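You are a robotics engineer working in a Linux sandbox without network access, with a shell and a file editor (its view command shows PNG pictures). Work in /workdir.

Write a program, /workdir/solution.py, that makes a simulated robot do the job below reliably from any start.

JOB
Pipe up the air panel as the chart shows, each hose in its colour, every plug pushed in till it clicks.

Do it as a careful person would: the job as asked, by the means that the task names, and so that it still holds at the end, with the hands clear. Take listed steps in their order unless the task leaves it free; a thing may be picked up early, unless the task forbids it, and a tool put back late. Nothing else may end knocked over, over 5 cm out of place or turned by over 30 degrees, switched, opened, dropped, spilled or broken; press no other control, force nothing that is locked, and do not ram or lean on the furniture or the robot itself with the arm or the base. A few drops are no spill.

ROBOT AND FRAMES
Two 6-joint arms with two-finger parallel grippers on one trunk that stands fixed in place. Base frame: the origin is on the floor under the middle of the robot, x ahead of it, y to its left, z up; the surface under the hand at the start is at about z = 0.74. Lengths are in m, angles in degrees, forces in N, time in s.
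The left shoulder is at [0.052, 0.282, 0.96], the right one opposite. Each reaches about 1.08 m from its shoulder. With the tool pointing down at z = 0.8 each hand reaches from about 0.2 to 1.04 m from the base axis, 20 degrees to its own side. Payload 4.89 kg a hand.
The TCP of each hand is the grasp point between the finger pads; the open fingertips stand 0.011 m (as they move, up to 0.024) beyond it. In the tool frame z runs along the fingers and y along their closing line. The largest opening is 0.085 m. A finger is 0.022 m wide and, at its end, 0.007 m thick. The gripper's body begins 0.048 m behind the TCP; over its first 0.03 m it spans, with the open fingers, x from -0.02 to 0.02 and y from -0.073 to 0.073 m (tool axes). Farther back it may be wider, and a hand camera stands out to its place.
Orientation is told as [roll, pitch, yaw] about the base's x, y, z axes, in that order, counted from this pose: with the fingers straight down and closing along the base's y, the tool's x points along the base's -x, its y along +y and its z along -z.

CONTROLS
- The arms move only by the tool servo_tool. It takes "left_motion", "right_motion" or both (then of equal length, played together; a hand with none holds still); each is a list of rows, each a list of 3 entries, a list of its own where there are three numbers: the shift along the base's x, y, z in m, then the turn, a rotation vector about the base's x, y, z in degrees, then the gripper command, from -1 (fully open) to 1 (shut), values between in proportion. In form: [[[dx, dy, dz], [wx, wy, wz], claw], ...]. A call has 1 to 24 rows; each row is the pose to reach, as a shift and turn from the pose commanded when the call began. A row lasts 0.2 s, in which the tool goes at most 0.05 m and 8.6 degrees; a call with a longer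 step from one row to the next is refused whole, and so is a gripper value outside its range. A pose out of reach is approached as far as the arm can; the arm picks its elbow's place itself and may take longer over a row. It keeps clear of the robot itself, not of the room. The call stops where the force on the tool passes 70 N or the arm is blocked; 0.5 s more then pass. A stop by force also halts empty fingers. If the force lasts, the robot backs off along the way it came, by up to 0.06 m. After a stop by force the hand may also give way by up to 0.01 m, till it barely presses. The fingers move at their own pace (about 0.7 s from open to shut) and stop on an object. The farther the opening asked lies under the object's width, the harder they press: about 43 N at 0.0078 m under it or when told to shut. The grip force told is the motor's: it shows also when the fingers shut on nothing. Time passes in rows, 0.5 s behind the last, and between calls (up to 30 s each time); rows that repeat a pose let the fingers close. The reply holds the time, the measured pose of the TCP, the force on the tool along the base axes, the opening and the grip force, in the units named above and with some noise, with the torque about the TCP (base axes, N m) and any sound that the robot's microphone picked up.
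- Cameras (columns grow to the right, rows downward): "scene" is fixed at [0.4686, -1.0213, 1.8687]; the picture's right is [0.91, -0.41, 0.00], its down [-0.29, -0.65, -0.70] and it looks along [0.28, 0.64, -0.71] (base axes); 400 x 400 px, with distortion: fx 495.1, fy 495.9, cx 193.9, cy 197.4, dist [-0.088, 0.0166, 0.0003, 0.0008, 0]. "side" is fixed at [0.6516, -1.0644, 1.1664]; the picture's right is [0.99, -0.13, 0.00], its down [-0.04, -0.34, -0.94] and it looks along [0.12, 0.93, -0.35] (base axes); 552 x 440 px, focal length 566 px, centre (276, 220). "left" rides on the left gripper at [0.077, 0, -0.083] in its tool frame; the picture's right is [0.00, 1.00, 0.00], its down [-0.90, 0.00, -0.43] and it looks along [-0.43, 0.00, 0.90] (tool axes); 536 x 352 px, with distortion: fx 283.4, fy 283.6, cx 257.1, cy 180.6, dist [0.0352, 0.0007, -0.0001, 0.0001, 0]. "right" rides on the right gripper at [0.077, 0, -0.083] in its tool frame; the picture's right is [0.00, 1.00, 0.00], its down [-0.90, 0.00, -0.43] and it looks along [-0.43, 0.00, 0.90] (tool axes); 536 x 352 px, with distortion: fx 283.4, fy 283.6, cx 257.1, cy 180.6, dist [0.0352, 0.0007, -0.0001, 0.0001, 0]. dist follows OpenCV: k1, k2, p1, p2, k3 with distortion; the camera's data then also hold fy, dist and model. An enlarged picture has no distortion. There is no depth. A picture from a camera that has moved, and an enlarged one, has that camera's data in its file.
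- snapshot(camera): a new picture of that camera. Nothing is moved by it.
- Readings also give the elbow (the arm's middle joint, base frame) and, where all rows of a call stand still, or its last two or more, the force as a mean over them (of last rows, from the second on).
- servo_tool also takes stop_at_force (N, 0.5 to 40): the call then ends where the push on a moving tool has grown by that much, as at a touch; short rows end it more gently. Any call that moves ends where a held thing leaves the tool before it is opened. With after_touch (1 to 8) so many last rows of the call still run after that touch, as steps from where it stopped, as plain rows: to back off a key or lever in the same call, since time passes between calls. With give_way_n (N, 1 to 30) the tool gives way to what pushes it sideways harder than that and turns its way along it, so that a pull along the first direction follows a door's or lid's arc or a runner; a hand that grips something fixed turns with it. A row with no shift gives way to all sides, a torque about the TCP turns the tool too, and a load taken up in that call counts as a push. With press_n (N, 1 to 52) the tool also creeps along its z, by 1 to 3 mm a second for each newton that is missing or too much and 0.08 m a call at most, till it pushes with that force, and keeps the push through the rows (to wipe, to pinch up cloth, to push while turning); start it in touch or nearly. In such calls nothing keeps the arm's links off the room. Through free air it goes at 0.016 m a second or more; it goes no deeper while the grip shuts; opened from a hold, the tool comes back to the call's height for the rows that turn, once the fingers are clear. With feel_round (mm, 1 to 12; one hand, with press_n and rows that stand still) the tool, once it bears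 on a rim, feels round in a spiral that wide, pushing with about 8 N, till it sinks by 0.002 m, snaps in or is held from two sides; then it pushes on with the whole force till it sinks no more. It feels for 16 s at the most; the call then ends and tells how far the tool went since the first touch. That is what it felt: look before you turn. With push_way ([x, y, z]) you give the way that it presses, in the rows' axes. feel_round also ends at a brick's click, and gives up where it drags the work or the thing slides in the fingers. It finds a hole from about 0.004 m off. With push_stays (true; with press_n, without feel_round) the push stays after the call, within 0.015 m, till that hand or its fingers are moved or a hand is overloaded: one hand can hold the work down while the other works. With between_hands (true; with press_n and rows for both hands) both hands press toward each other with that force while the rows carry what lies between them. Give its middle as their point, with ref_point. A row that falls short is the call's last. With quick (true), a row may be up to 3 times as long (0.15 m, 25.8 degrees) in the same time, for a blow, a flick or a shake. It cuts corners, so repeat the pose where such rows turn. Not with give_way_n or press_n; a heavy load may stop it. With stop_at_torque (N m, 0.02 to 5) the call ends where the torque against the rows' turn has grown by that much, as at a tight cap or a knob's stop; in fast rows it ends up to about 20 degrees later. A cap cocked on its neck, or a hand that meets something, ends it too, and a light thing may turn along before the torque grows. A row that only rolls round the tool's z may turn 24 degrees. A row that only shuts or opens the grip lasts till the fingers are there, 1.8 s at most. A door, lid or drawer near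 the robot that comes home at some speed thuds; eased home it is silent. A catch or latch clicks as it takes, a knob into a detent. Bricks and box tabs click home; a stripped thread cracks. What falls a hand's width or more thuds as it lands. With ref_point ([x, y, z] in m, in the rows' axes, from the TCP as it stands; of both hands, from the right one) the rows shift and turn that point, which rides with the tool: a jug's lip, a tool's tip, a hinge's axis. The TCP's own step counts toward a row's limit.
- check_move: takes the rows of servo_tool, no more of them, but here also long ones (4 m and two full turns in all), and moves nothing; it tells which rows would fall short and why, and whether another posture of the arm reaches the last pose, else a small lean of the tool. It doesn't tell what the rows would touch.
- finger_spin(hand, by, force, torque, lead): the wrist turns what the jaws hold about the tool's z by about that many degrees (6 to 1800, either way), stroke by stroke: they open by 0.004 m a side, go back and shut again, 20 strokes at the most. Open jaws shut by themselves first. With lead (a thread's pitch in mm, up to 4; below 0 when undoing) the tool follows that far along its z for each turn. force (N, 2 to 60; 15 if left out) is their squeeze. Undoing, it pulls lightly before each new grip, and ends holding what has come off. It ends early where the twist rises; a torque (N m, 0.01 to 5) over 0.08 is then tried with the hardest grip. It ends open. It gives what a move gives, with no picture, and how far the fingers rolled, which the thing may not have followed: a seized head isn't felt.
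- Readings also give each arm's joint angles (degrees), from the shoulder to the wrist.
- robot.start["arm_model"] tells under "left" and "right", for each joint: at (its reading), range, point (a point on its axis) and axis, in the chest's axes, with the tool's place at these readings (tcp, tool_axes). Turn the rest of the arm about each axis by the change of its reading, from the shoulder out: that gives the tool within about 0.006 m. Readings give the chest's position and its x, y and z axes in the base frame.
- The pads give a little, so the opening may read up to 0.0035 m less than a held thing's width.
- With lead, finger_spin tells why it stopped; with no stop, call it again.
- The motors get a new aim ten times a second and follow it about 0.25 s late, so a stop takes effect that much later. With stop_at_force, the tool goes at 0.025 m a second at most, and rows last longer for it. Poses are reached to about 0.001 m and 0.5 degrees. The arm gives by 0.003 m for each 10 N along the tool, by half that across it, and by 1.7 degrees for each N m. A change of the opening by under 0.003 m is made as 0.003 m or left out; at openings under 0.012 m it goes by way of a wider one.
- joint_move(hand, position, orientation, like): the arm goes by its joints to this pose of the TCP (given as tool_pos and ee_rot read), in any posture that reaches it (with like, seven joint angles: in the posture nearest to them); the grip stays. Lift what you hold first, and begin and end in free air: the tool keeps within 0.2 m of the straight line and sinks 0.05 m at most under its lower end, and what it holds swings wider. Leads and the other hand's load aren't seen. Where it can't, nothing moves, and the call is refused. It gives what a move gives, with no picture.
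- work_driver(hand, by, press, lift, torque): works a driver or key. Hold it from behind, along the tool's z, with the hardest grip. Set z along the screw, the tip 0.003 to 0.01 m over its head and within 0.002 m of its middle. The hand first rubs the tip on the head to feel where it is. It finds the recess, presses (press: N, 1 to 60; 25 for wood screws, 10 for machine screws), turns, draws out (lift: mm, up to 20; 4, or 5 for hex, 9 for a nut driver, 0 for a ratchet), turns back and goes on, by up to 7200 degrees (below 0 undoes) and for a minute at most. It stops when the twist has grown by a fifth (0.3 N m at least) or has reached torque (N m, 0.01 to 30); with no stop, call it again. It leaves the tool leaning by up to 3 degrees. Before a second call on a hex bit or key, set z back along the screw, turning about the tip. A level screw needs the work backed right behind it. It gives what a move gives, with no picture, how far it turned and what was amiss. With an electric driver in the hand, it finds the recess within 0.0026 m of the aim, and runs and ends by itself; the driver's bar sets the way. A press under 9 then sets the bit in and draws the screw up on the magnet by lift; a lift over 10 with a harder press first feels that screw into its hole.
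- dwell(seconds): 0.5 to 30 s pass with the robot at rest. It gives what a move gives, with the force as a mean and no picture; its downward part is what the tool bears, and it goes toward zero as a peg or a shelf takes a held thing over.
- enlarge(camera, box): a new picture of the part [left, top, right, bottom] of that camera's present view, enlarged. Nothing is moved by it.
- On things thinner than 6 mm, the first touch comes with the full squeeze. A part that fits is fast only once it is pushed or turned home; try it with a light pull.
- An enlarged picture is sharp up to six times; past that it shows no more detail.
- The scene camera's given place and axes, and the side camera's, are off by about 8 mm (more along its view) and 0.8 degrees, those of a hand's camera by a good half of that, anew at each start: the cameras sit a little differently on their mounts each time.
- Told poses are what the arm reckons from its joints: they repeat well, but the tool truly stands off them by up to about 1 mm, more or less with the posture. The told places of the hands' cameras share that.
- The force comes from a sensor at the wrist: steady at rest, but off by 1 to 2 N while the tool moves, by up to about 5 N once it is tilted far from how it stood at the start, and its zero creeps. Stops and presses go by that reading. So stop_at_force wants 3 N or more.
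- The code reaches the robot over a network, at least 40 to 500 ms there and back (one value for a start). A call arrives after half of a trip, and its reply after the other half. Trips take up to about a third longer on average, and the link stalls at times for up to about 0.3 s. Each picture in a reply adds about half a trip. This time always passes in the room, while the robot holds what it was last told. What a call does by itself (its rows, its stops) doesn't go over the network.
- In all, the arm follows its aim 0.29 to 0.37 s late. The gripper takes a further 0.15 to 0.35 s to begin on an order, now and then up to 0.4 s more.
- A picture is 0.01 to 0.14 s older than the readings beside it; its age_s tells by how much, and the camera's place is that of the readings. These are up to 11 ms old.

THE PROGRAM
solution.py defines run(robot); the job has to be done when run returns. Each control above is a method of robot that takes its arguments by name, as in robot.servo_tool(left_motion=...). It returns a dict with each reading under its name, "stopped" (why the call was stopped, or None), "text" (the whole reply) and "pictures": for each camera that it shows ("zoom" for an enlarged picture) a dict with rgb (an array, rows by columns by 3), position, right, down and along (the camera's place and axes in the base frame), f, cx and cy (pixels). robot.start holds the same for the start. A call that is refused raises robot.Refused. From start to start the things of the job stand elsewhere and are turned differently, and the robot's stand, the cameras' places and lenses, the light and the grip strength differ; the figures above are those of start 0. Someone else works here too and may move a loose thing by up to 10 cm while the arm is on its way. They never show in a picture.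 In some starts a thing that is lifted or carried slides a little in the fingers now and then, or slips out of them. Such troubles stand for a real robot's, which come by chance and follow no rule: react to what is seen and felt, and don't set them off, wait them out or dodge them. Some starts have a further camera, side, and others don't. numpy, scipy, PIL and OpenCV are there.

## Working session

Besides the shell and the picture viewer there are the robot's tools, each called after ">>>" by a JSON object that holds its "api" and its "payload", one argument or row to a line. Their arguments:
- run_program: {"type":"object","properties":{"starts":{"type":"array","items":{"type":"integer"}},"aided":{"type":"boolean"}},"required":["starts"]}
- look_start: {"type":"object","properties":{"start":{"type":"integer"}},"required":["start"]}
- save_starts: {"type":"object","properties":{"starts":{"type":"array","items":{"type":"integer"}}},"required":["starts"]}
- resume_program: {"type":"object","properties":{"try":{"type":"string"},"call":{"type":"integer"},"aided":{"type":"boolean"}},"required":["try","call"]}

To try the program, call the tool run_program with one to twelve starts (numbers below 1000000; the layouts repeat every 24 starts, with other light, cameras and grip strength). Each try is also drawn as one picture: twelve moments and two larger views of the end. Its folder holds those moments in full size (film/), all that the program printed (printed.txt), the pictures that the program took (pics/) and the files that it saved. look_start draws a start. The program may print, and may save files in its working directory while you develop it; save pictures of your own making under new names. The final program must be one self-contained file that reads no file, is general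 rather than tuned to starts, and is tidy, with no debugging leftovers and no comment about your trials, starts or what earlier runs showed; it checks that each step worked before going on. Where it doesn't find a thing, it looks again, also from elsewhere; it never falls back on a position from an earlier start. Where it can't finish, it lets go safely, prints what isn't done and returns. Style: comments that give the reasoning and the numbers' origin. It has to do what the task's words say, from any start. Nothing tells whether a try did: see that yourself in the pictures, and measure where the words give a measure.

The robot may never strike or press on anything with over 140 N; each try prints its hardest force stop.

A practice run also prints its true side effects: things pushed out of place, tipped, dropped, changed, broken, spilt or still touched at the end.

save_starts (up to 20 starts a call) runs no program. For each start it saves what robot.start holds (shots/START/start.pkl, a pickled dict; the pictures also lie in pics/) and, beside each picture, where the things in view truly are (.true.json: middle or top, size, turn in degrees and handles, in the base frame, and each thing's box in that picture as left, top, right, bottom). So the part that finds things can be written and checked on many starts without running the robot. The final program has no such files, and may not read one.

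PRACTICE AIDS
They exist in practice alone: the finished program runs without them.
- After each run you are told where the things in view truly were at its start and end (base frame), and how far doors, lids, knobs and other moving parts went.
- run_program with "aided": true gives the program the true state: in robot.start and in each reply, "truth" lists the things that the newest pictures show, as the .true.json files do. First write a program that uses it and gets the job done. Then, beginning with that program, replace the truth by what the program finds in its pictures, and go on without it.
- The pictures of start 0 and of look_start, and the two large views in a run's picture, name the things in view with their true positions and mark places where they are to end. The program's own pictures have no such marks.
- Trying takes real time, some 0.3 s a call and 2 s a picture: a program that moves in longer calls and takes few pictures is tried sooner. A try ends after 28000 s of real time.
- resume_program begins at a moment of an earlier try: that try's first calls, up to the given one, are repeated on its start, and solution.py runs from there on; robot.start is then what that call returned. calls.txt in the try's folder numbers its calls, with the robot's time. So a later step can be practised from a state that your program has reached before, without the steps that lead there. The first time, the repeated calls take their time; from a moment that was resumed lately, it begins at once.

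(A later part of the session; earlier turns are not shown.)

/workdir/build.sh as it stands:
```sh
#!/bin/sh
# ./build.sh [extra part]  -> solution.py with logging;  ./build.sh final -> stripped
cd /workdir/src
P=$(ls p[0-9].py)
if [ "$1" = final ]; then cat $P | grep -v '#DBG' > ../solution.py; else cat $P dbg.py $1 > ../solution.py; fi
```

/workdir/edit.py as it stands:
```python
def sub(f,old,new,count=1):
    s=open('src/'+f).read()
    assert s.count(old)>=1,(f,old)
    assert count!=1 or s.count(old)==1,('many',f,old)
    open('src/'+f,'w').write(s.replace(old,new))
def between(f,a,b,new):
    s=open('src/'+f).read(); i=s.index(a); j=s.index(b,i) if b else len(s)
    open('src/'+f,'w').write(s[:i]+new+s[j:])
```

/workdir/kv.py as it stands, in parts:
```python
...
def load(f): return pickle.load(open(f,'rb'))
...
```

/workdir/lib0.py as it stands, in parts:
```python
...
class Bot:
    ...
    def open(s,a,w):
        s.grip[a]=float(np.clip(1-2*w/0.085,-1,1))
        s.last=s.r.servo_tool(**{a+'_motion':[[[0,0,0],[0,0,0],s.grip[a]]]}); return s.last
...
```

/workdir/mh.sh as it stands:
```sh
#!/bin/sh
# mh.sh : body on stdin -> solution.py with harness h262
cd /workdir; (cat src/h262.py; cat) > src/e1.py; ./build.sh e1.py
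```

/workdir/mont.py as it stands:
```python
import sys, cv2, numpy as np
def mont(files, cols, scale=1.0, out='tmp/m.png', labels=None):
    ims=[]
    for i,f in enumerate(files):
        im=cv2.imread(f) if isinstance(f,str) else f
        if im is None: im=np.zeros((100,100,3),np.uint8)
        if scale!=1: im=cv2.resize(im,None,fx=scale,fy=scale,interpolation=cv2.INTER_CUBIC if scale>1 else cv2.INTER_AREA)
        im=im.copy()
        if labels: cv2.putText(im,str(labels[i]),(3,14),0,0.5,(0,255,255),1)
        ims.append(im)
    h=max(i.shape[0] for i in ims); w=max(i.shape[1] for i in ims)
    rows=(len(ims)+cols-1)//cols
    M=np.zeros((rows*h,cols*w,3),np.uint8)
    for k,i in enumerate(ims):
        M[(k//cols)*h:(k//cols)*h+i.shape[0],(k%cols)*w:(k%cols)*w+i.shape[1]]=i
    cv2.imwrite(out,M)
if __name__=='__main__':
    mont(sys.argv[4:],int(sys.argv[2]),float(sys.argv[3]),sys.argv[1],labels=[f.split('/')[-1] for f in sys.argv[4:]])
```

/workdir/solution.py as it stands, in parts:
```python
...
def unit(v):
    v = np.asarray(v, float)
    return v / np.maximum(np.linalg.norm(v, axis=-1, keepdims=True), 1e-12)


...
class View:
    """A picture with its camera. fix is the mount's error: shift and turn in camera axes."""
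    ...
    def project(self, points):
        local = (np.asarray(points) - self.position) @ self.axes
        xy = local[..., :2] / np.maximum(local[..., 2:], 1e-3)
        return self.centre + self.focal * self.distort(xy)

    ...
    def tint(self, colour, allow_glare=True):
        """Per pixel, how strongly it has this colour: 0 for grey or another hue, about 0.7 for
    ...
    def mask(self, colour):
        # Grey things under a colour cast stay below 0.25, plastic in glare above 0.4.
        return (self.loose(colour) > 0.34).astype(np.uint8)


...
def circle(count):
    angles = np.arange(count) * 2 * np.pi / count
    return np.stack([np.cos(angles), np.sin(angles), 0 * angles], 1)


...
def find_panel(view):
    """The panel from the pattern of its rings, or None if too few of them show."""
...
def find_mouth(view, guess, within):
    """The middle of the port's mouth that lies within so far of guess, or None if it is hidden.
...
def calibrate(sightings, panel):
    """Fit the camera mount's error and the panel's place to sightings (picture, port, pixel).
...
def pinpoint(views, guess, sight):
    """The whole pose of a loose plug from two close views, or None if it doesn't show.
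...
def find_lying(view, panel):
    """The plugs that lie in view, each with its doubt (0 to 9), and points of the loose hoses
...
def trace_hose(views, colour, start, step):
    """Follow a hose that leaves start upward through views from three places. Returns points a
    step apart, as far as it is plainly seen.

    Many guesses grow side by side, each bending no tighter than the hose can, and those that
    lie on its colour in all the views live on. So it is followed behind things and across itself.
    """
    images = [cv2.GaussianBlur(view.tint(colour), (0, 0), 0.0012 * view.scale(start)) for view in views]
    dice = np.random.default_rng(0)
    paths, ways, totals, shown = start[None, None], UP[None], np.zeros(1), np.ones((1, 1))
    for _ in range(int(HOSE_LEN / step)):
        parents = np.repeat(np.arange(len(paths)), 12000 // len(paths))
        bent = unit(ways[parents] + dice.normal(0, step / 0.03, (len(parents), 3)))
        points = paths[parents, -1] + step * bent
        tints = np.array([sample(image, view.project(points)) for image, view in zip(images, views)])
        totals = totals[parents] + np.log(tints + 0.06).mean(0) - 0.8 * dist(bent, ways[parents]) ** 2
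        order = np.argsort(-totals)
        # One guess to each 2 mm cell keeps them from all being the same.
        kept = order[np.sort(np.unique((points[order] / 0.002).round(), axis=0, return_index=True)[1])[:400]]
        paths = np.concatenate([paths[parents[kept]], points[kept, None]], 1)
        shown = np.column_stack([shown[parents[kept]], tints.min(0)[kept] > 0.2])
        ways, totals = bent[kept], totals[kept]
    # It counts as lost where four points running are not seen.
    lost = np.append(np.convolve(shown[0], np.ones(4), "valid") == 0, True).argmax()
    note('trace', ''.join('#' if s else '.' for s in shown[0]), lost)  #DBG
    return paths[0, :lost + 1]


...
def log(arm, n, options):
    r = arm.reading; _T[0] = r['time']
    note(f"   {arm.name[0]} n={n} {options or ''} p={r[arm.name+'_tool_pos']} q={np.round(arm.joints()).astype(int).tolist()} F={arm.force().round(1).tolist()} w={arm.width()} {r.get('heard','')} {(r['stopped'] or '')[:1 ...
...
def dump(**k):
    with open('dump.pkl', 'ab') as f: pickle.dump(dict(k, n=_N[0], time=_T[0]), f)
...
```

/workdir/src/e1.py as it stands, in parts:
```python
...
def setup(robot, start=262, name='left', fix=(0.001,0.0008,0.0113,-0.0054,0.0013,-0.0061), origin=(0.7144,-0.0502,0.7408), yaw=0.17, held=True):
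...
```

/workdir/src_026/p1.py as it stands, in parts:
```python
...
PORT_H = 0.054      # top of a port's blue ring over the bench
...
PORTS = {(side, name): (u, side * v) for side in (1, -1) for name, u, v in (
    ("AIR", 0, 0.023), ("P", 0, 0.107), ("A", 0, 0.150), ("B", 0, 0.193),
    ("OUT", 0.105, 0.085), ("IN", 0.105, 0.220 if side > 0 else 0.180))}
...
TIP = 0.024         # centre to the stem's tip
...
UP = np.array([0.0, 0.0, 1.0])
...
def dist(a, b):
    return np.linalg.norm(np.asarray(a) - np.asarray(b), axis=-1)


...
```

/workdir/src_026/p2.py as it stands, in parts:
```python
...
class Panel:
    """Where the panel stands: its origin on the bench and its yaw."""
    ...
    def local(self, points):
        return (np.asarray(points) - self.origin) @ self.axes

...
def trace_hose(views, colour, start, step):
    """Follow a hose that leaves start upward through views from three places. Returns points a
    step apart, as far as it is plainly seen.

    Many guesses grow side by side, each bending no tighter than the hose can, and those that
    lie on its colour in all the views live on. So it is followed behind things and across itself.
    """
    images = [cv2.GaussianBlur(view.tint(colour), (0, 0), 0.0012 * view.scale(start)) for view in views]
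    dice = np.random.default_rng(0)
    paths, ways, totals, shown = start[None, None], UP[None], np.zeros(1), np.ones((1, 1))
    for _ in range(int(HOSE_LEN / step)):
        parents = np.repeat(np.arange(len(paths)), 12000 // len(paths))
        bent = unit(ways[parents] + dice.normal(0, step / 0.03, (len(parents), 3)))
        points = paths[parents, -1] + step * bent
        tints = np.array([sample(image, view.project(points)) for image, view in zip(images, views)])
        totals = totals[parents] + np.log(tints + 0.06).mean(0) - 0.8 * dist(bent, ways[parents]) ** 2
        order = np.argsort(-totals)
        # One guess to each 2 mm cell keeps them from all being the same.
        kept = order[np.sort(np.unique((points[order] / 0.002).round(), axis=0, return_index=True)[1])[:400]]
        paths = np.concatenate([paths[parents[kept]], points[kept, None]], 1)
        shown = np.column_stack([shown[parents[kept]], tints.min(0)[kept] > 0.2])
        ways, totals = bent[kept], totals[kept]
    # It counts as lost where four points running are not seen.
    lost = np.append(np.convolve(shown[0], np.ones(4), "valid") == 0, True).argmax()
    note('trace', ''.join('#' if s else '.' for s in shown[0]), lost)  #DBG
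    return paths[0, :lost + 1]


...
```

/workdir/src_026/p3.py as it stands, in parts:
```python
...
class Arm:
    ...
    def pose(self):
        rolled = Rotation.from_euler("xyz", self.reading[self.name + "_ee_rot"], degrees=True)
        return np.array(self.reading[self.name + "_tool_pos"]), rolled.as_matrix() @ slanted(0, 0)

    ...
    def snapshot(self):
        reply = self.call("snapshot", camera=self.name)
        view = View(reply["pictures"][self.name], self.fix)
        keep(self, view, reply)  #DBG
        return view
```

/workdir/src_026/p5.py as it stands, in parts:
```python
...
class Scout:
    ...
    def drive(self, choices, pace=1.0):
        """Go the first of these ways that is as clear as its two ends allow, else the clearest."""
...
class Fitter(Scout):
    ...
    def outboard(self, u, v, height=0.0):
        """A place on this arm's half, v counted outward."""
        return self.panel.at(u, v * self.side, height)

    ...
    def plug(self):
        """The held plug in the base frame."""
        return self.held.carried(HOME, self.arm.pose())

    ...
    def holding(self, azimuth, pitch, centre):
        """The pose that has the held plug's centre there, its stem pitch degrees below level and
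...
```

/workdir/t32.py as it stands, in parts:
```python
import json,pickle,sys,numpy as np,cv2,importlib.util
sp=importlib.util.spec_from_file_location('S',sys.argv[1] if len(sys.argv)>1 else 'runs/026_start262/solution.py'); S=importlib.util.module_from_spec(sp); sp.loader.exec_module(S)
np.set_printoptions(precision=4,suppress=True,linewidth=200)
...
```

>>> {"api": "save_starts", "payload": {
  "starts": [250,245,263,247]
}}

```text
shots/250: start.pkl, pics/000_scene.true.json, pics/000_right.true.json, pics/000_left.true.json, pics/000_side.true.json
shots/245: start.pkl, pics/000_scene.true.json, pics/000_right.true.json, pics/000_left.true.json, pics/000_side.true.json
shots/263: start.pkl, pics/000_scene.true.json, pics/000_right.true.json, pics/000_left.true.json, pics/000_side.true.json
shots/247: start.pkl, pics/000_scene.true.json, pics/000_right.true.json, pics/000_left.true.json, pics/000_side.true.json
```

```bash
cd /workdir; cat > tmp/body.py <<'E'
def run(robot):
    f = setup(robot, start=262); azimuth=0
    f.room.panel = f.panel = Panel(f.plug().centre - [0.04,0.53,0.29], 0); key=(1,'P')
    self=f
    u, v = np.abs(PORTS[key])
    low = PORT_H + TIP + 0.018
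    way = [self.outboard(0.01, 0.46, 0.21), self.outboard(-0.02, 0.40, 0.14), self.outboard(-0.02, 0.33, low), self.outboard(u, v, low)]
    real=f.arm.servo
    def free():
        t = robot.snapshot(camera='scene')['truth']
        return [(x['name'][0], f.panel.local(x['centre']).round(3).tolist(), x['tilt']) for x in t if x['name'].endswith('plug') and 0.05 < dist(x['centre'], f.arm.pose()[0]) < 0.33 and f.panel.local(x['centre'])[1] > 0.25 and (x['tilt'] < 88 or f.panel.local(x['centre'])[0] < 0.12)]
    def servo(poses, **o):
        for a,b,n in [(0,3,4),(3,7,1),(7,12,1)]:
            real(poses[a:b], **o)
            for i in range(n): print(b, f.panel.local(f.plug().centre).round(3), free())
    f.arm.servo=servo
    self.drive([[self.holding(azimuth, 90, point + rise * UP) for point in way] for rise in (0, 0.05)], 0.5)
E
./mh.sh < tmp/body.py
```

```text
(no output)
```

>>> {"api": "resume_program", "payload": {
  "try": "025_start250",
  "call": 190,
  "aided": true
}}

```text
start 250: the program ran to its end; ended at 404 s after 9 calls; force stops 0; side effects: tube blue push a is still touched; picture: runs/037_start250/film.png
truly, at the start (base frame, m): blue air hose middle [0.872, 0.184, 0.743]; blue plug middle [0.881, 0.016, 0.746], turned -169.0 degrees; blue plug middle [0.863, 0.351, 0.746], turned -168.0 degrees; green air hose middle [0.888, 0.252, 0.743]; green plug middle [0.893, 0.084, 0.746], turned -171.0 degrees; green plug middle [0.883, 0.42, 0.746], turned -172.0 degrees; orange air hose middle [0.969, 0.174, 0.743]; orange plug middle [0.94, 0.008, 0.746], turned 180.0 degrees; orange plug middle [0.999, 0.339, 0.746], turned 179.0 degrees; blue air hose middle [0.896, -0.207, 0.743]; blue plug middle [0.892, -0.039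, 0.746], turned -170.0 degrees; blue plug middle [0.901, -0.375, 0.746], turned -169.0 degrees; green air hose middle [0.922, -0.274, 0.743]; green plug middle [0.919, -0.106, 0.746], turned -167.0 degrees; green plug middle [0.925, -0.442, 0.746], turned -169.0 degrees; orange air hose middle [0.834, -0.23, 0.743]
truly, at the end (base frame, m): blue air hose middle [0.731, 0.345, 0.817]; blue plug middle [0.645, 0.336, 0.836], turned 179.0 degrees; blue plug middle [0.754, 0.449, 0.746], turned -162.0 degrees; green air hose middle [0.888, 0.252, 0.743]; green plug middle [0.893, 0.084, 0.746], turned -171.0 degrees; green plug middle [0.883, 0.42, 0.746], turned -172.0 degrees; orange air hose middle [0.969, 0.174, 0.743]; orange plug middle [0.94, 0.008, 0.746], turned 180.0 degrees; orange plug middle [0.999, 0.339, 0.746], turned 179.0 degrees; blue air hose middle [0.682, -0.097, 0.86]; blue plug middle [0.665, -0.107, 0.8], turned 0.0 degrees; blue plug middle [0.665, -0.023, 0.8], turned -140.0 degrees; green air hose middle [0.735, -0.096, 0.871]; green plug middle [0.77, -0.085, 0.8], turned 150.0 degrees; green plug middle [0.665, -0.15, 0.8], turned -179.0 degrees; orange air hose middle [0.734, -0.17, 0.884]
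3 [0.024 0.486 0.237] [('b', [0.083, 0.469, 0.017], 17)]
3 [0.024 0.486 0.237] [('b', [0.083, 0.469, 0.017], 16)]
3 [0.024 0.486 0.237] [('b', [0.083, 0.469, 0.017], 16)]
3 [0.024 0.486 0.237] [('b', [0.083, 0.469, 0.017], 16)]
7 [-0.004  0.427  0.171] [('b', [0.09, 0.455, 0.01], 60)]
12 [-0.02   0.337  0.101] [('b', [0.089, 0.451, 0.005], 90)]
```

>>> {"api": "resume_program", "payload": {
  "try": "026_start245",
  "call": 244,
  "aided": true
}}

```text
start 245: the program ran to its end; ended at 581 s after 9 calls; force stops 0; side effects: tube green push b is still touched; picture: runs/038_start245/film.png
truly, at the start (base frame, m): blue air hose middle [0.892, 0.187, 0.743]; blue plug middle [0.895, 0.019, 0.746], turned -171.0 degrees; blue plug middle [0.889, 0.355, 0.746], turned -170.0 degrees; green air hose middle [0.926, 0.294, 0.743]; green plug middle [0.943, 0.127, 0.746], turned -167.0 degrees; green plug middle [0.909, 0.461, 0.746], turned -168.0 degrees; orange air hose middle [0.979, 0.242, 0.743]; orange plug middle [0.966, 0.074, 0.746], turned -175.0 degrees; orange plug middle [0.991, 0.409, 0.746], turned -175.0 degrees; blue air hose middle [1.001, -0.167, 0.745]; blue plug middle [0.982, -0.001, 0.746], turned -174.0 degrees; blue plug middle [1.039, -0.33, 0.746], turned 12.0 degrees; green air hose middle [1.006, -0.256, 0.745]; green plug middle [0.953, -0.1, 0.747], turned -60.0 degrees; green plug middle [1.031, -0.421, 0.746], turned -168.0 degrees; orange air hose middle [0.901, -0.295, 0.743]
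truly, at the end (base frame, m): blue air hose middle [0.738, 0.093, 0.856]; blue plug middle [0.715, 0.023, 0.8], turned 120.0 degrees; blue plug middle [0.715, 0.107, 0.8], turned -3.0 degrees; green air hose middle [0.768, 0.353, 0.809]; green plug middle [0.784, 0.472, 0.746], turned 16.0 degrees; green plug middle [0.697, 0.337, 0.835], turned -1.0 degrees; orange air hose middle [0.979, 0.242, 0.743]; orange plug middle [0.966, 0.074, 0.746], turned -175.0 degrees; orange plug middle [0.991, 0.409, 0.746], turned -175.0 degrees; blue air hose middle [0.736, -0.093, 0.858]; blue plug middle [0.715, -0.107, 0.8], turned -54.0 degrees; blue plug middle [0.715, -0.023, 0.8], turned -82.0 degrees; green air hose middle [0.782, -0.11, 0.869]; green plug middle [0.82, -0.085, 0.8], turned -28.0 degrees; green plug middle [0.715, -0.15, 0.8], turned 0.0 degrees; orange air hose middle [0.782, -0.167, 0.883]
3 [0.025 0.486 0.237] [('g', [-0.002, 0.476, 0.014], 40)]
3 [0.025 0.486 0.237] [('g', [0.198, 0.519, 0.047], 36)]
3 [0.025 0.486 0.237] [('g', [0.12, 0.503, 0.015], 33)]
3 [0.025 0.486 0.237] [('g', [0.059, 0.484, 0.015], 32)]
7 [-0.004  0.427  0.169] [('g', [0.069, 0.475, 0.007], 72)]
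12 [-0.019  0.338  0.101] [('g', [0.069, 0.473, 0.005], 90)]
```

```bash
cd /workdir; cat > t33.py <<'E'
# collect trace sets of final-build runs
import json,pickle,os,itertools,numpy as np,cv2,importlib.util
sp=importlib.util.spec_from_file_location('S','final_026.py'); S=importlib.util.module_from_spec(sp); sp.loader.exec_module(S)
def loader(run):
    d='runs/'+run+'/pics/'
    fs=sorted([f[:-4] for f in os.listdir(d) if f.endswith('.png') and not f.startswith('000')],key=lambda f:int(f.split('_')[0]))
    def pic(n):
        j=json.load(open(d+n+'.json')); j['rgb']=cv2.imread(d+n+'.png')[...,::-1].copy(); return j
    return fs,pic
def cal(run,name):
    fs,pic=loader(run)
    i=[k for k,f in enumerate(fs) if f.endswith(name)][0]
    views=[S.View(pic(n)) for n in fs[i:i+5]]
    panel=S.find_panel(views[0]); fix=np.zeros(6)
    for within in (0.012,0.003):
        s=[]
        for v,key in itertools.product([S.View(v.picture,fix) for v in views],S.PORTS):
            m=None if (name=='left' and key[0]<0) else S.find_mouth(v,panel.port(key),within)
            if m is not None: s.append((v.picture,key,v.project(m)))
        fix,panel,miss=S.calibrate(s,panel)
    return fix,panel
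if __name__=='__main__':
    out=[]
    for run,name,port,colour,ns in (('025_start242','left','A','green',[299]),('025_start250','left','P','blue',[269]),('025_start256','left','P','blue',[271]),('025_start257','left','A','green',[322]),('025_start263','left','B','orange',[372]),('026_start245','left','A','green',[310]),('026_start246','left','A','green',[306]),('026_start247','right','A','green',[177]),('026_start262','left','P','blue',[290,467,719,1530])):
        fix,panel=cal(run,name); fs,pic=loader(run)
        for n in ns:
            i=fs.index(f'{n}_zoom')
            out.append(dict(name=f'{run[-3:]} {n}',pics=[pic(f) for f in fs[i:i+3]],fix=fix,origin=panel.origin,yaw=panel.yaw,key=(1 if name=='left' else -1,port),colour=colour))
    pickle.dump(out,open('tmp/traces.pkl','wb'))
E
python3 t33.py
cat > t34.py <<'E'
import pickle,sys,time,numpy as np,cv2,importlib.util
from mont import mont
sp=importlib.util.spec_from_file_location('S',sys.argv[1]); S=importlib.util.module_from_spec(sp); sp.loader.exec_module(S)
S.note=lambda *a: print(*a,end=' ')
ims=[];lab=[]
for t in pickle.load(open('tmp/traces.pkl','rb')):
    panel=S.Panel(t['origin'],t['yaw'])
    V=[S.View(p,t['fix']) for p in t['pics']]
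    t0=time.time()
    pts=S.trace_hose(V,t['colour'],panel.port(t['key'])+S.UP*(S.BODY_HALF+S.TAIL),0.008)
    print(t['name'],len(pts),panel.local(pts[-1]).round(3),round(time.time()-t0,2))
    v=V[2]; im=v.rgb[...,::-1].copy()
    for p in v.project(pts): cv2.circle(im,tuple(int(x) for x in p),2,(0,0,255),-1)
    ims.append(im); lab.append(t['name'])
mont(ims,4,0.72,labels=lab)
E
./build.sh; python3 t34.py solution.py
```

```text
trace #.###############################... 33 242 299 34 [-0.113  0.242 -0.067] 0.41
trace #################################### 33 250 269 34 [-0.082  0.273  0.012] 0.41
trace #################################### 33 256 271 34 [-0.086  0.278  0.005] 0.42
trace ##.################################# 33 257 322 34 [-0.086  0.319  0.005] 0.4
trace ###############################..... 31 263 372 32 [-0.111  0.285 -0.045] 0.41
trace ###############################..... 31 245 310 32 [-0.11   0.238 -0.036] 0.41
trace ################################.... 32 246 306 33 [-0.111  0.236 -0.056] 0.39
trace ####...############################# 33 247 177 34 [ 0.086 -0.311  0.01 ] 0.4
trace #####.#.......###################### 7 262 290 8 [-0.002  0.129  0.123] 0.39
trace #####.............################## 5 262 467 6 [-0.006  0.112  0.121] 0.4
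trace #####.................############## 5 262 719 6 [-0.009  0.112  0.124] 0.39
trace ######............##############.... 6 262 1530 7 [-0.015  0.116  0.116] 0.39
```

```bash
cd /workdir; cat > t35.py <<'E'
import pickle,sys,time,re,numpy as np
src=open('solution.py').read()
T=pickle.load(open('tmp/traces.pkl','rb'))
for R,pen,keep,n in ((0.03,0.8,400,12000),(0.02,0.8,400,12000),(0.02,0.4,400,12000),(0.015,0.3,400,12000),(0.02,0.4,1000,30000),(0.015,0.5,1000,30000)):
    s=src.replace('step / 0.03,',f'step / {R},').replace('- 0.8 * dist(bent',f'- {pen} * dist(bent').replace('[:400]]',f'[:{keep}]]').replace('12000 //',f'{n} //')
    G={}; exec(s,G); o=[]
    G['note']=lambda *a: o.append(a[1])
    res=[]
    for t in T:
        panel=G['Panel'](t['origin'],t['yaw']); V=[G['View'](p,t['fix']) for p in t['pics']]
        pts=G['trace_hose'](V,t['colour'],panel.port(t['key'])+G['UP']*0.034,0.008)
        res.append(f"{len(pts)}/{o[-1].rstrip('.').count('.')}/{panel.local(pts[-1])[2]*1000:.0f}")
    print(R,pen,keep,res)
    print('    ',o[-4:])
E
python3 t35.py
```

```text
0.03 0.8 400 ['34/1/-67', '34/0/12', '34/0/5', '34/1/5', '32/0/-45', '32/0/-36', '33/0/-56', '34/3/10', '8/8/123', '6/13/121', '6/17/124', '7/12/116']
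     ['#####.#.......######################', '#####.............##################', '#####.................##############', '######............##############....']
0.02 0.8 400 ['34/0/-48', '34/0/7', '34/0/13', '34/0/6', '34/0/-42', '34/1/-38', '34/2/-37', '34/2/9', '6/8/121', '7/9/115', '6/17/121', '6/15/119']
     ['#####........#######################', '######.........#################....', '#####.................##############', '#####...............##############..']
0.02 0.4 400 ['34/1/-37', '34/0/8', '34/0/12', '34/0/8', '33/0/-47', '33/1/-33', '34/0/-41', '34/2/11', '31/0/-37', '31/0/-36', '29/0/-36', '31/0/-37']
     ['##############################......', '##############################......', '############################........', '##############################......']
0.015 0.3 400 ['34/0/-34', '34/0/12', '34/0/12', '34/0/6', '34/0/-15', '34/1/-10', '34/0/-18', '34/1/11', '31/0/-29', '31/0/-36', '31/0/-33', '31/0/-37']
     ['##############################......', '##############################......', '##############################......', '##############################......']
0.02 0.4 1000 ['34/0/-39', '34/0/11', '34/0/11', '34/0/9', '34/0/56', '34/0/26', '34/1/-38', '34/2/107', '30/0/-28', '31/0/-33', '30/0/-38', '32/0/-39']
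     ['#############################.......', '##############################......', '#############################.......', '###############################.....']
0.015 0.5 1000 ['34/0/-32', '34/0/11', '34/0/8', '34/0/8', '34/0/53', '34/0/-38', '34/1/-42', '34/2/8', '30/0/-32', '30/0/-33', '31/0/-32', '33/0/-39']
     ['#############################.......', '#############################.......', '##############################......', '################################....']
```

```bash
cd /workdir; cat > e.py <<'E'
from edit import *
sub('p2.py','''    Many guesses grow side by side, each bending no tighter than the hose can, and those that
    lie on its colour in all the views live on. So it is followed behind things and across itself.
''','''    Many guesses grow side by side, and those that lie on its colour in all the views and bend
    least live on. So it is followed behind things and across itself. Its tightest bend, under
    the weight of a hanging plug, has a radius of about 0.015.
''')
sub('p2.py','step / 0.03,','step / 0.015,')
sub('p2.py','''        totals = totals[parents] + np.log(tints + 0.06).mean(0) - 0.8 * dist(bent, ways[parents]) ** 2
''','''        # Doubling back along itself must not pay.
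        tints *= dist(paths[parents, :-2], points[:, None]).min(1, initial=1) > step
        totals = totals[parents] + np.log(tints + 0.06).mean(0) - 0.3 * dist(bent, ways[parents]) ** 2
''')
E
python3 e.py; ./build.sh; sed -i "s/^for R,pen.*/for R,pen,keep,n in ((0.015,0.3,400,12000),(0.015,0.5,400,12000),(0.015,0.3,1000,30000),(0.015,0.5,1000,30000),(0.02,0.4,1000,30000)):/; s#'step / 0.03,'#'step / 0.015,'#; s#'- 0.8 \* dist(bent'#'- 0.3 * dist(bent'#" t35.py; python3 t35.py; python3 t34.py solution.py
```

```text
0.015 0.3 400 ['34/0/-33', '34/0/12', '34/0/12', '34/0/6', '34/0/-45', '34/0/-36', '34/1/-44', '34/2/10', '31/0/-30', '31/0/-36', '32/0/-40', '31/0/-38']
     ['##############################......', '##############################......', '###############################.....', '##############################......']
0.015 0.5 400 ['34/0/-42', '34/0/9', '34/0/11', '34/0/6', '33/0/-45', '33/0/-33', '34/0/-48', '34/2/10', '28/0/-29', '30/0/-29', '30/0/-38', '32/0/-40']
     ['###########################.........', '#############################.......', '#############################.......', '###############################.....']
0.015 0.3 1000 ['34/0/-42', '34/0/11', '34/0/12', '34/0/9', '34/0/8', '34/0/-32', '34/0/-41', '34/2/8', '32/0/-33', '29/5/-18', '32/0/-33', '33/0/-37']
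     ['###############################.....', '############################.....###', '###############################.....', '################################....']
0.015 0.5 1000 ['34/0/-31', '34/0/11', '34/0/8', '34/0/8', '34/0/-50', '34/0/-38', '34/1/-41', '34/2/11', '30/0/-32', '30/0/-33', '31/0/-32', '33/0/-39']
     ['#############################.......', '#############################.......', '##############################......', '################################....']
0.02 0.4 1000 ['34/0/-38', '34/0/11', '34/0/11', '34/0/9', '34/1/-39', '34/1/17', '34/1/-39', '34/1/9', '30/0/-28', '31/0/-33', '29/0/-39', '31/0/-36']
     ['#############################.......', '##############################......', '############################........', '##############################......']
trace #################################### 33 242 299 34 [-0.11   0.237 -0.033] 0.57
trace #################################### 33 250 269 34 [-0.083  0.271  0.012] 0.59
trace #################################### 33 256 271 34 [-0.085  0.274  0.012] 0.6
trace #################################### 33 257 322 34 [-0.088  0.32   0.006] 0.64
trace #################################... 33 263 372 34 [-0.111  0.284 -0.045] 0.6
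trace #################################... 33 245 310 34 [-0.111  0.239 -0.036] 0.62
trace ##.###############################.. 33 246 306 34 [-0.111  0.237 -0.044] 0.61
trace ####..############################## 33 247 177 34 [ 0.085 -0.308  0.01 ] 0.6
trace ##############################...... 30 262 290 31 [-0.097  0.185 -0.03 ] 0.58
trace ##############################...... 30 262 467 31 [-0.099  0.187 -0.036] 0.6
trace ###############################..... 31 262 719 32 [-0.098  0.182 -0.04 ] 0.6
trace ##############################...... 30 262 1530 31 [-0.098  0.18  -0.038] 0.59
```

View /workdir/tmp/m.png

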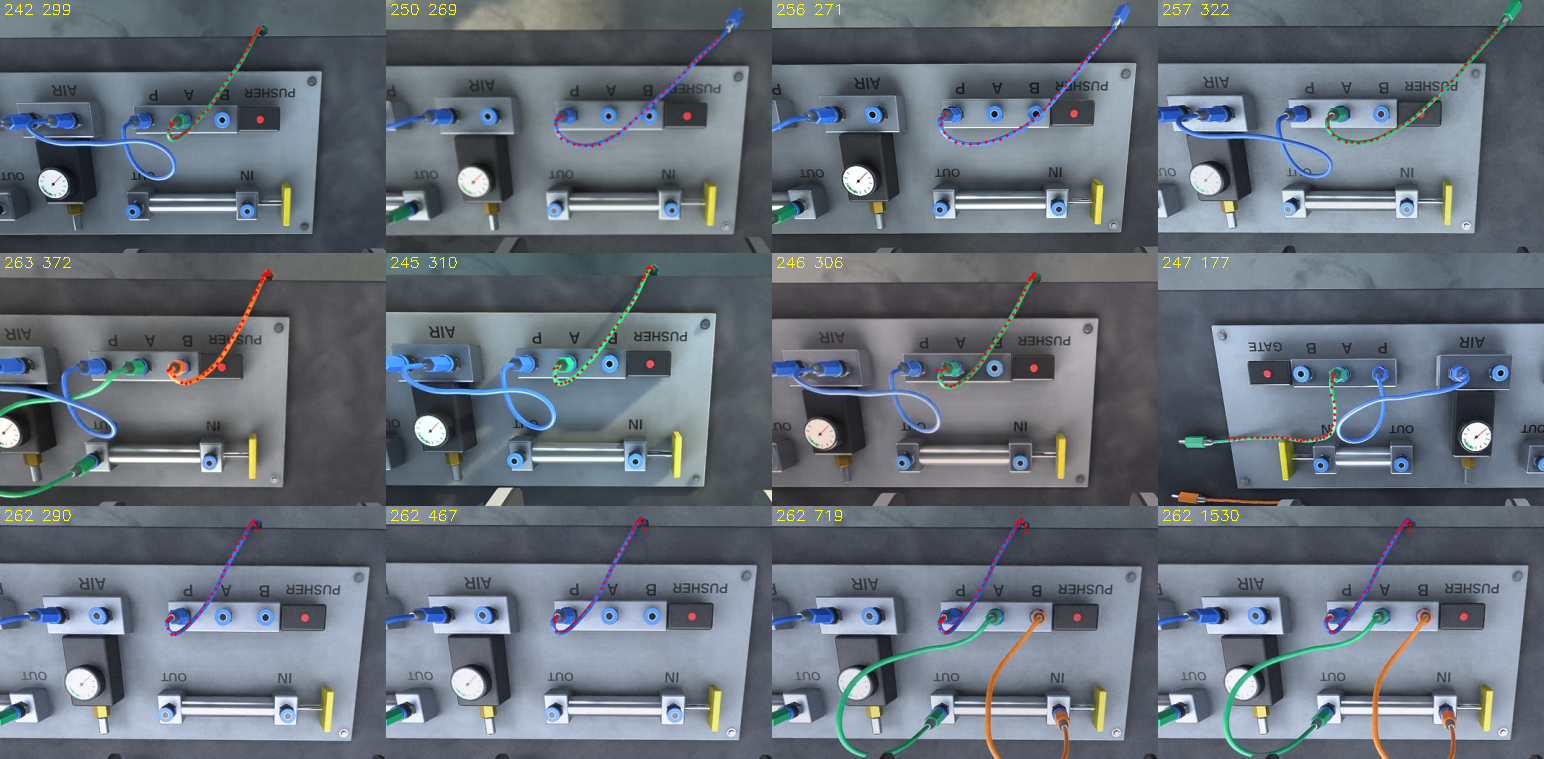

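```bash
cd /workdir; cat > e.py <<'E'
from edit import *
sub('p2.py','- 0.3 * dist(bent','- 0.5 * dist(bent')
sub('p2.py','12000 // len','30000 // len')
sub('p2.py','[1])[:400]]','[1])[:999]]')
E
python3 e.py; sed -i 's/\[1\])\[:999\]\]/[1])[:1000]]/' src/p2.py; ./build.sh; python3 - <<'E'
from t33 import loader
from mont import mont
import numpy as np
fs,pic=loader('026_start247')
i=fs.index('177_zoom')
sel=fs[i-22:i+9]
for f in sel:
    p=pic(f); print(f,np.round(p['position'],2).tolist(),round(p['f']),end='; ')
mont(['runs/026_start247/pics/'+f+'.png' for f in fs[i-20:i]],5,0.6,labels=fs[i-20:i])
E
```

```text
118_zoom [0.58, -0.15, 0.83] 777; 119_zoom [0.58, -0.15, 0.83] 1445; 121_zoom [0.59, -0.15, 0.82] 770; 122_zoom [0.59, -0.15, 0.82] 1364; 130_zoom [0.53, -0.15, 0.84] 1132; 133_zoom [0.73, -0.3, 1.12] 452; 135_zoom [0.85, -0.32, 0.94] 652; 137_zoom [0.75, -0.32, 0.94] 652; 142_zoom [0.73, -0.3, 1.12] 450; 144_zoom [0.78, -0.2, 1.11] 450; 146_zoom [0.85, -0.32, 0.94] 656; 148_zoom [0.75, -0.33, 0.94] 656; 153_zoom [0.73, -0.3, 1.12] 450; 155_zoom [0.78, -0.2, 1.11] 452; 157_zoom [0.75, -0.06, 1.11] 452; 159_zoom [0.85, -0.32, 0.94] 652; 161_zoom [0.75, -0.32, 0.94] 656; 166_zoom [0.73, -0.3, 1.12] 452; 168_zoom [0.78, -0.2, 1.11] 452; 170_zoom [0.75, -0.05, 1.11] 452; 173_zoom [0.68, -0.0, 1.12] 452; 175_zoom [0.56, -0.2, 1.12] 450; 177_zoom [0.51, -0.15, 1.06] 421; 179_zoom [0.7, -0.22, 1.12] 422; 181_zoom [0.7, -0.08, 1.12] 422; 190_zoom [0.73, -0.3, 1.12] 450; 193_zoom [0.8, -0.35, 0.94] 652; 195_zoom [0.71, -0.31, 0.94] 656; 201_zoom [0.75, -0.35, 0.9] 786; 205_zoom [0.82, -0.21, 0.85] 777; 206_zoom [0.82, -0.21, 0.85] 1476; 
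```

View /workdir/tmp/m.png

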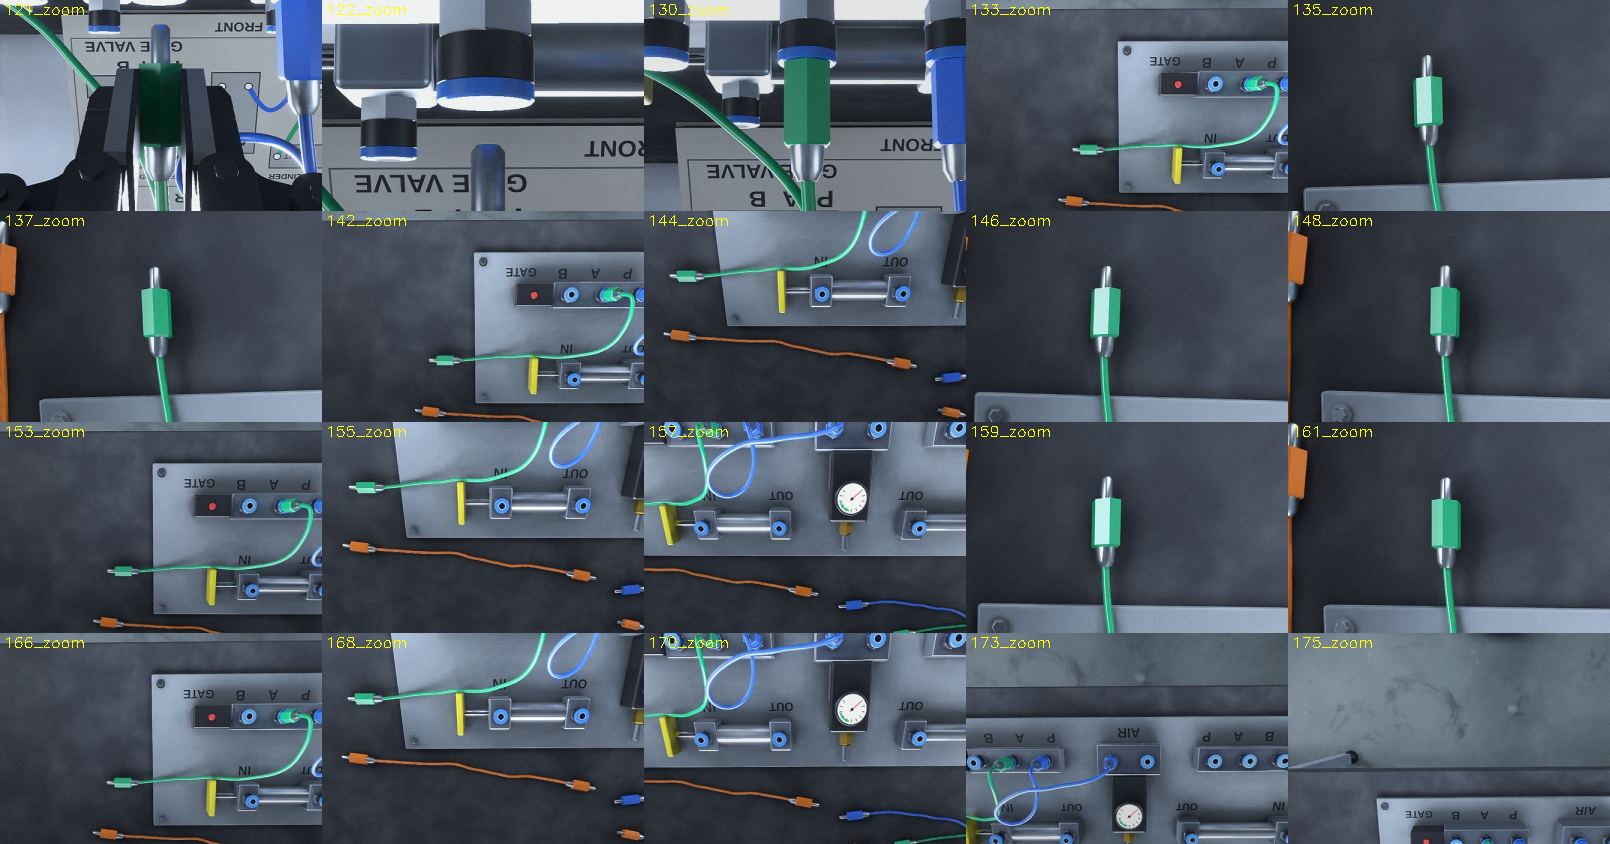

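```bash
cd /workdir; cat > t36.py <<'E'
import numpy as np,cv2,importlib.util,sys
from t33 import loader,cal
from mont import mont
sp=importlib.util.spec_from_file_location('S','solution.py'); S=importlib.util.module_from_spec(sp); sp.loader.exec_module(S)
S.note=print
fix,p=cal('026_start247','right'); panel=S.Panel(p.origin,p.yaw)
fs,pic=loader('026_start247')
ims=[]
for a,b,c in (('133','135','137'),('142','146','148'),('153','159','161')):
    v=S.View(pic(a+'_zoom'),fix)
    pl=[q for q in S.find_lying(v,panel)[0] if q.colour=='green' and panel.local(q.centre)[1]<-0.3][0]
    V=[S.View(pic(n+'_zoom'),fix) for n in (b,c)]
    r=S.pinpoint(V,pl,S.unit(v.position-pl.centre)); print(r)
    for w in V:
        x,y=w.project(pl.centre).astype(int)
        im=w.rgb[y-70:y+70,x-50:x+50,::-1]
        ims+= [im,(w.mask('green')[y-70:y+70,x-50:x+50,None]*255).repeat(3,2)]
    x,y=V[0].project(pl.centre).astype(int)
    print(V[0].rgb[y,x-24:x+25:4].tolist(),V[0].tint('green')[y,x-24:x+25:4].round(2))
mont(ims,12,1.3)
E
python3 t36.py
```

```text
pinpoint [ 0.8001 -0.3523  0.7563] -92 -0.0 miss inf behind 0.7 fill 0.5
None
[[28, 40, 42], [25, 125, 89], [203, 253, 241], [182, 230, 224], [184, 231, 227], [186, 233, 229], [182, 230, 227], [181, 231, 223], [87, 171, 146], [51, 163, 124], [49, 164, 123], [48, 164, 124], [50, 162, 123]] [0.06 0.67 0.31 0.28 0.28 0.28 0.29 0.3  0.41 0.62 0.63 0.63 0.6 ]
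pinpoint [ 0.7999 -0.3527  0.7543] -88 -0.0 miss inf behind 0.69 fill 0.51
None
[[39, 133, 99], [166, 230, 212], [191, 237, 231], [189, 237, 232], [187, 234, 230], [191, 237, 232], [188, 234, 230], [152, 222, 205], [53, 169, 129], [50, 166, 126], [52, 169, 130], [52, 168, 126], [10, 33, 31]] [0.61 0.33 0.28 0.29 0.28 0.29 0.29 0.37 0.62 0.63 0.63 0.62 0.43]
pinpoint [ 0.802  -0.3527  0.7493] -90 2.7 miss 3.32 behind 0.67 fill 0.52
None
[[21, 37, 38], [31, 140, 99], [198, 251, 243], [193, 243, 239], [194, 244, 239], [193, 243, 239], [195, 244, 240], [193, 243, 237], [54, 158, 123], [54, 172, 131], [52, 172, 129], [54, 174, 132], [77, 185, 148]] [0.33 0.69 0.35 0.32 0.32 0.32 0.32 0.32 0.54 0.62 0.63 0.62 0.54]
```

View /workdir/tmp/m.png

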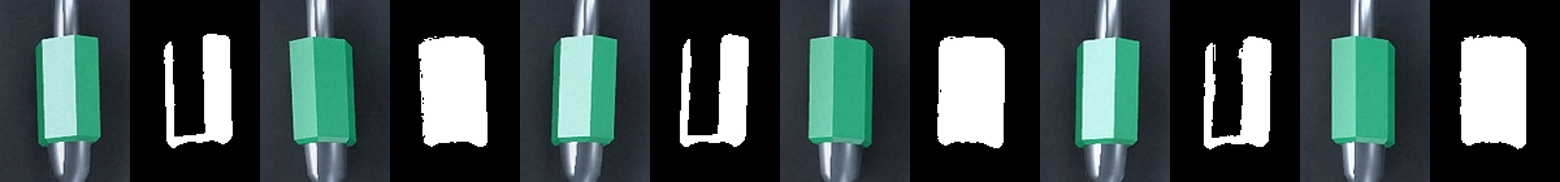

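```bash
cd /workdir; python3 - <<'E'
import os,json,numpy as np
from mont import mont
L=[];lab=[]
for run in sorted(os.listdir('runs')):
    if run[:3] not in('025','026') or run.endswith('262') or run.endswith('247'): continue
    d='runs/'+run+'/'
    C=[l.split() for l in open(d+'calls.txt')]
    pc=[int(c[0]) for c in C if c[3] in('enlarge','snapshot')]
    fs=sorted([f[:-4] for f in os.listdir(d+'pics') if f.endswith('.png') and not f.startswith('000')],key=lambda f:int(f.split('_')[0]))
    J=[json.load(open(d+'pics/'+f+'.json')) for f in fs]
    for i in range(len(J)-3):
        a,b,c=J[i:i+3]
        sep=np.linalg.norm(np.subtract(a['position'],b['position']))
        if 0.085<sep<0.105 and np.dot(a['along'],b['along'])>0.97 and abs(a['f']-b['f'])<60 and c['position'][2]>1.03 and pc[i+2]-pc[i+1]>=6 and a['f']>500:
            k=next(k for k in range(i+2,len(J)-1) if 0.085<np.linalg.norm(np.subtract(J[k]['position'],J[k+1]['position']))<0.105 and J[k]['f']>500)
            print(run,fs[i+1],pc[i+2]-pc[i+1],np.round(b['position'],3),fs[k+1],np.round(J[k+1]['position'],3))
            L+=[d+'pics/'+fs[j]+'.png' for j in (i-1,i+1,i+2)]; lab+=[run[-3:]+' '+fs[i-1],fs[i+1],fs[i+2]]
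mont(L,6,0.5,labels=lab)
E
```

```text
025_start250 250_zoom 8 [0.597 0.326 0.944] 287_zoom [0.734 0.314 0.944]
025_start256 252_zoom 8 [0.598 0.228 0.945] 288_zoom [0.735 0.22  0.946]
025_start257 303_zoom 8 [0.605 0.264 0.945] 340_zoom [0.749 0.249 0.945]
026_start244 317_zoom 8 [0.917 0.272 0.952] 358_zoom [0.815 0.229 0.945]
026_start249 380_zoom 8 [0.924 0.296 0.952] 441_zoom [0.822 0.234 0.945]
026_start254 090_zoom 8 [ 0.924 -0.325  0.96 ] 158_zoom [ 0.743 -0.325  0.943]
```

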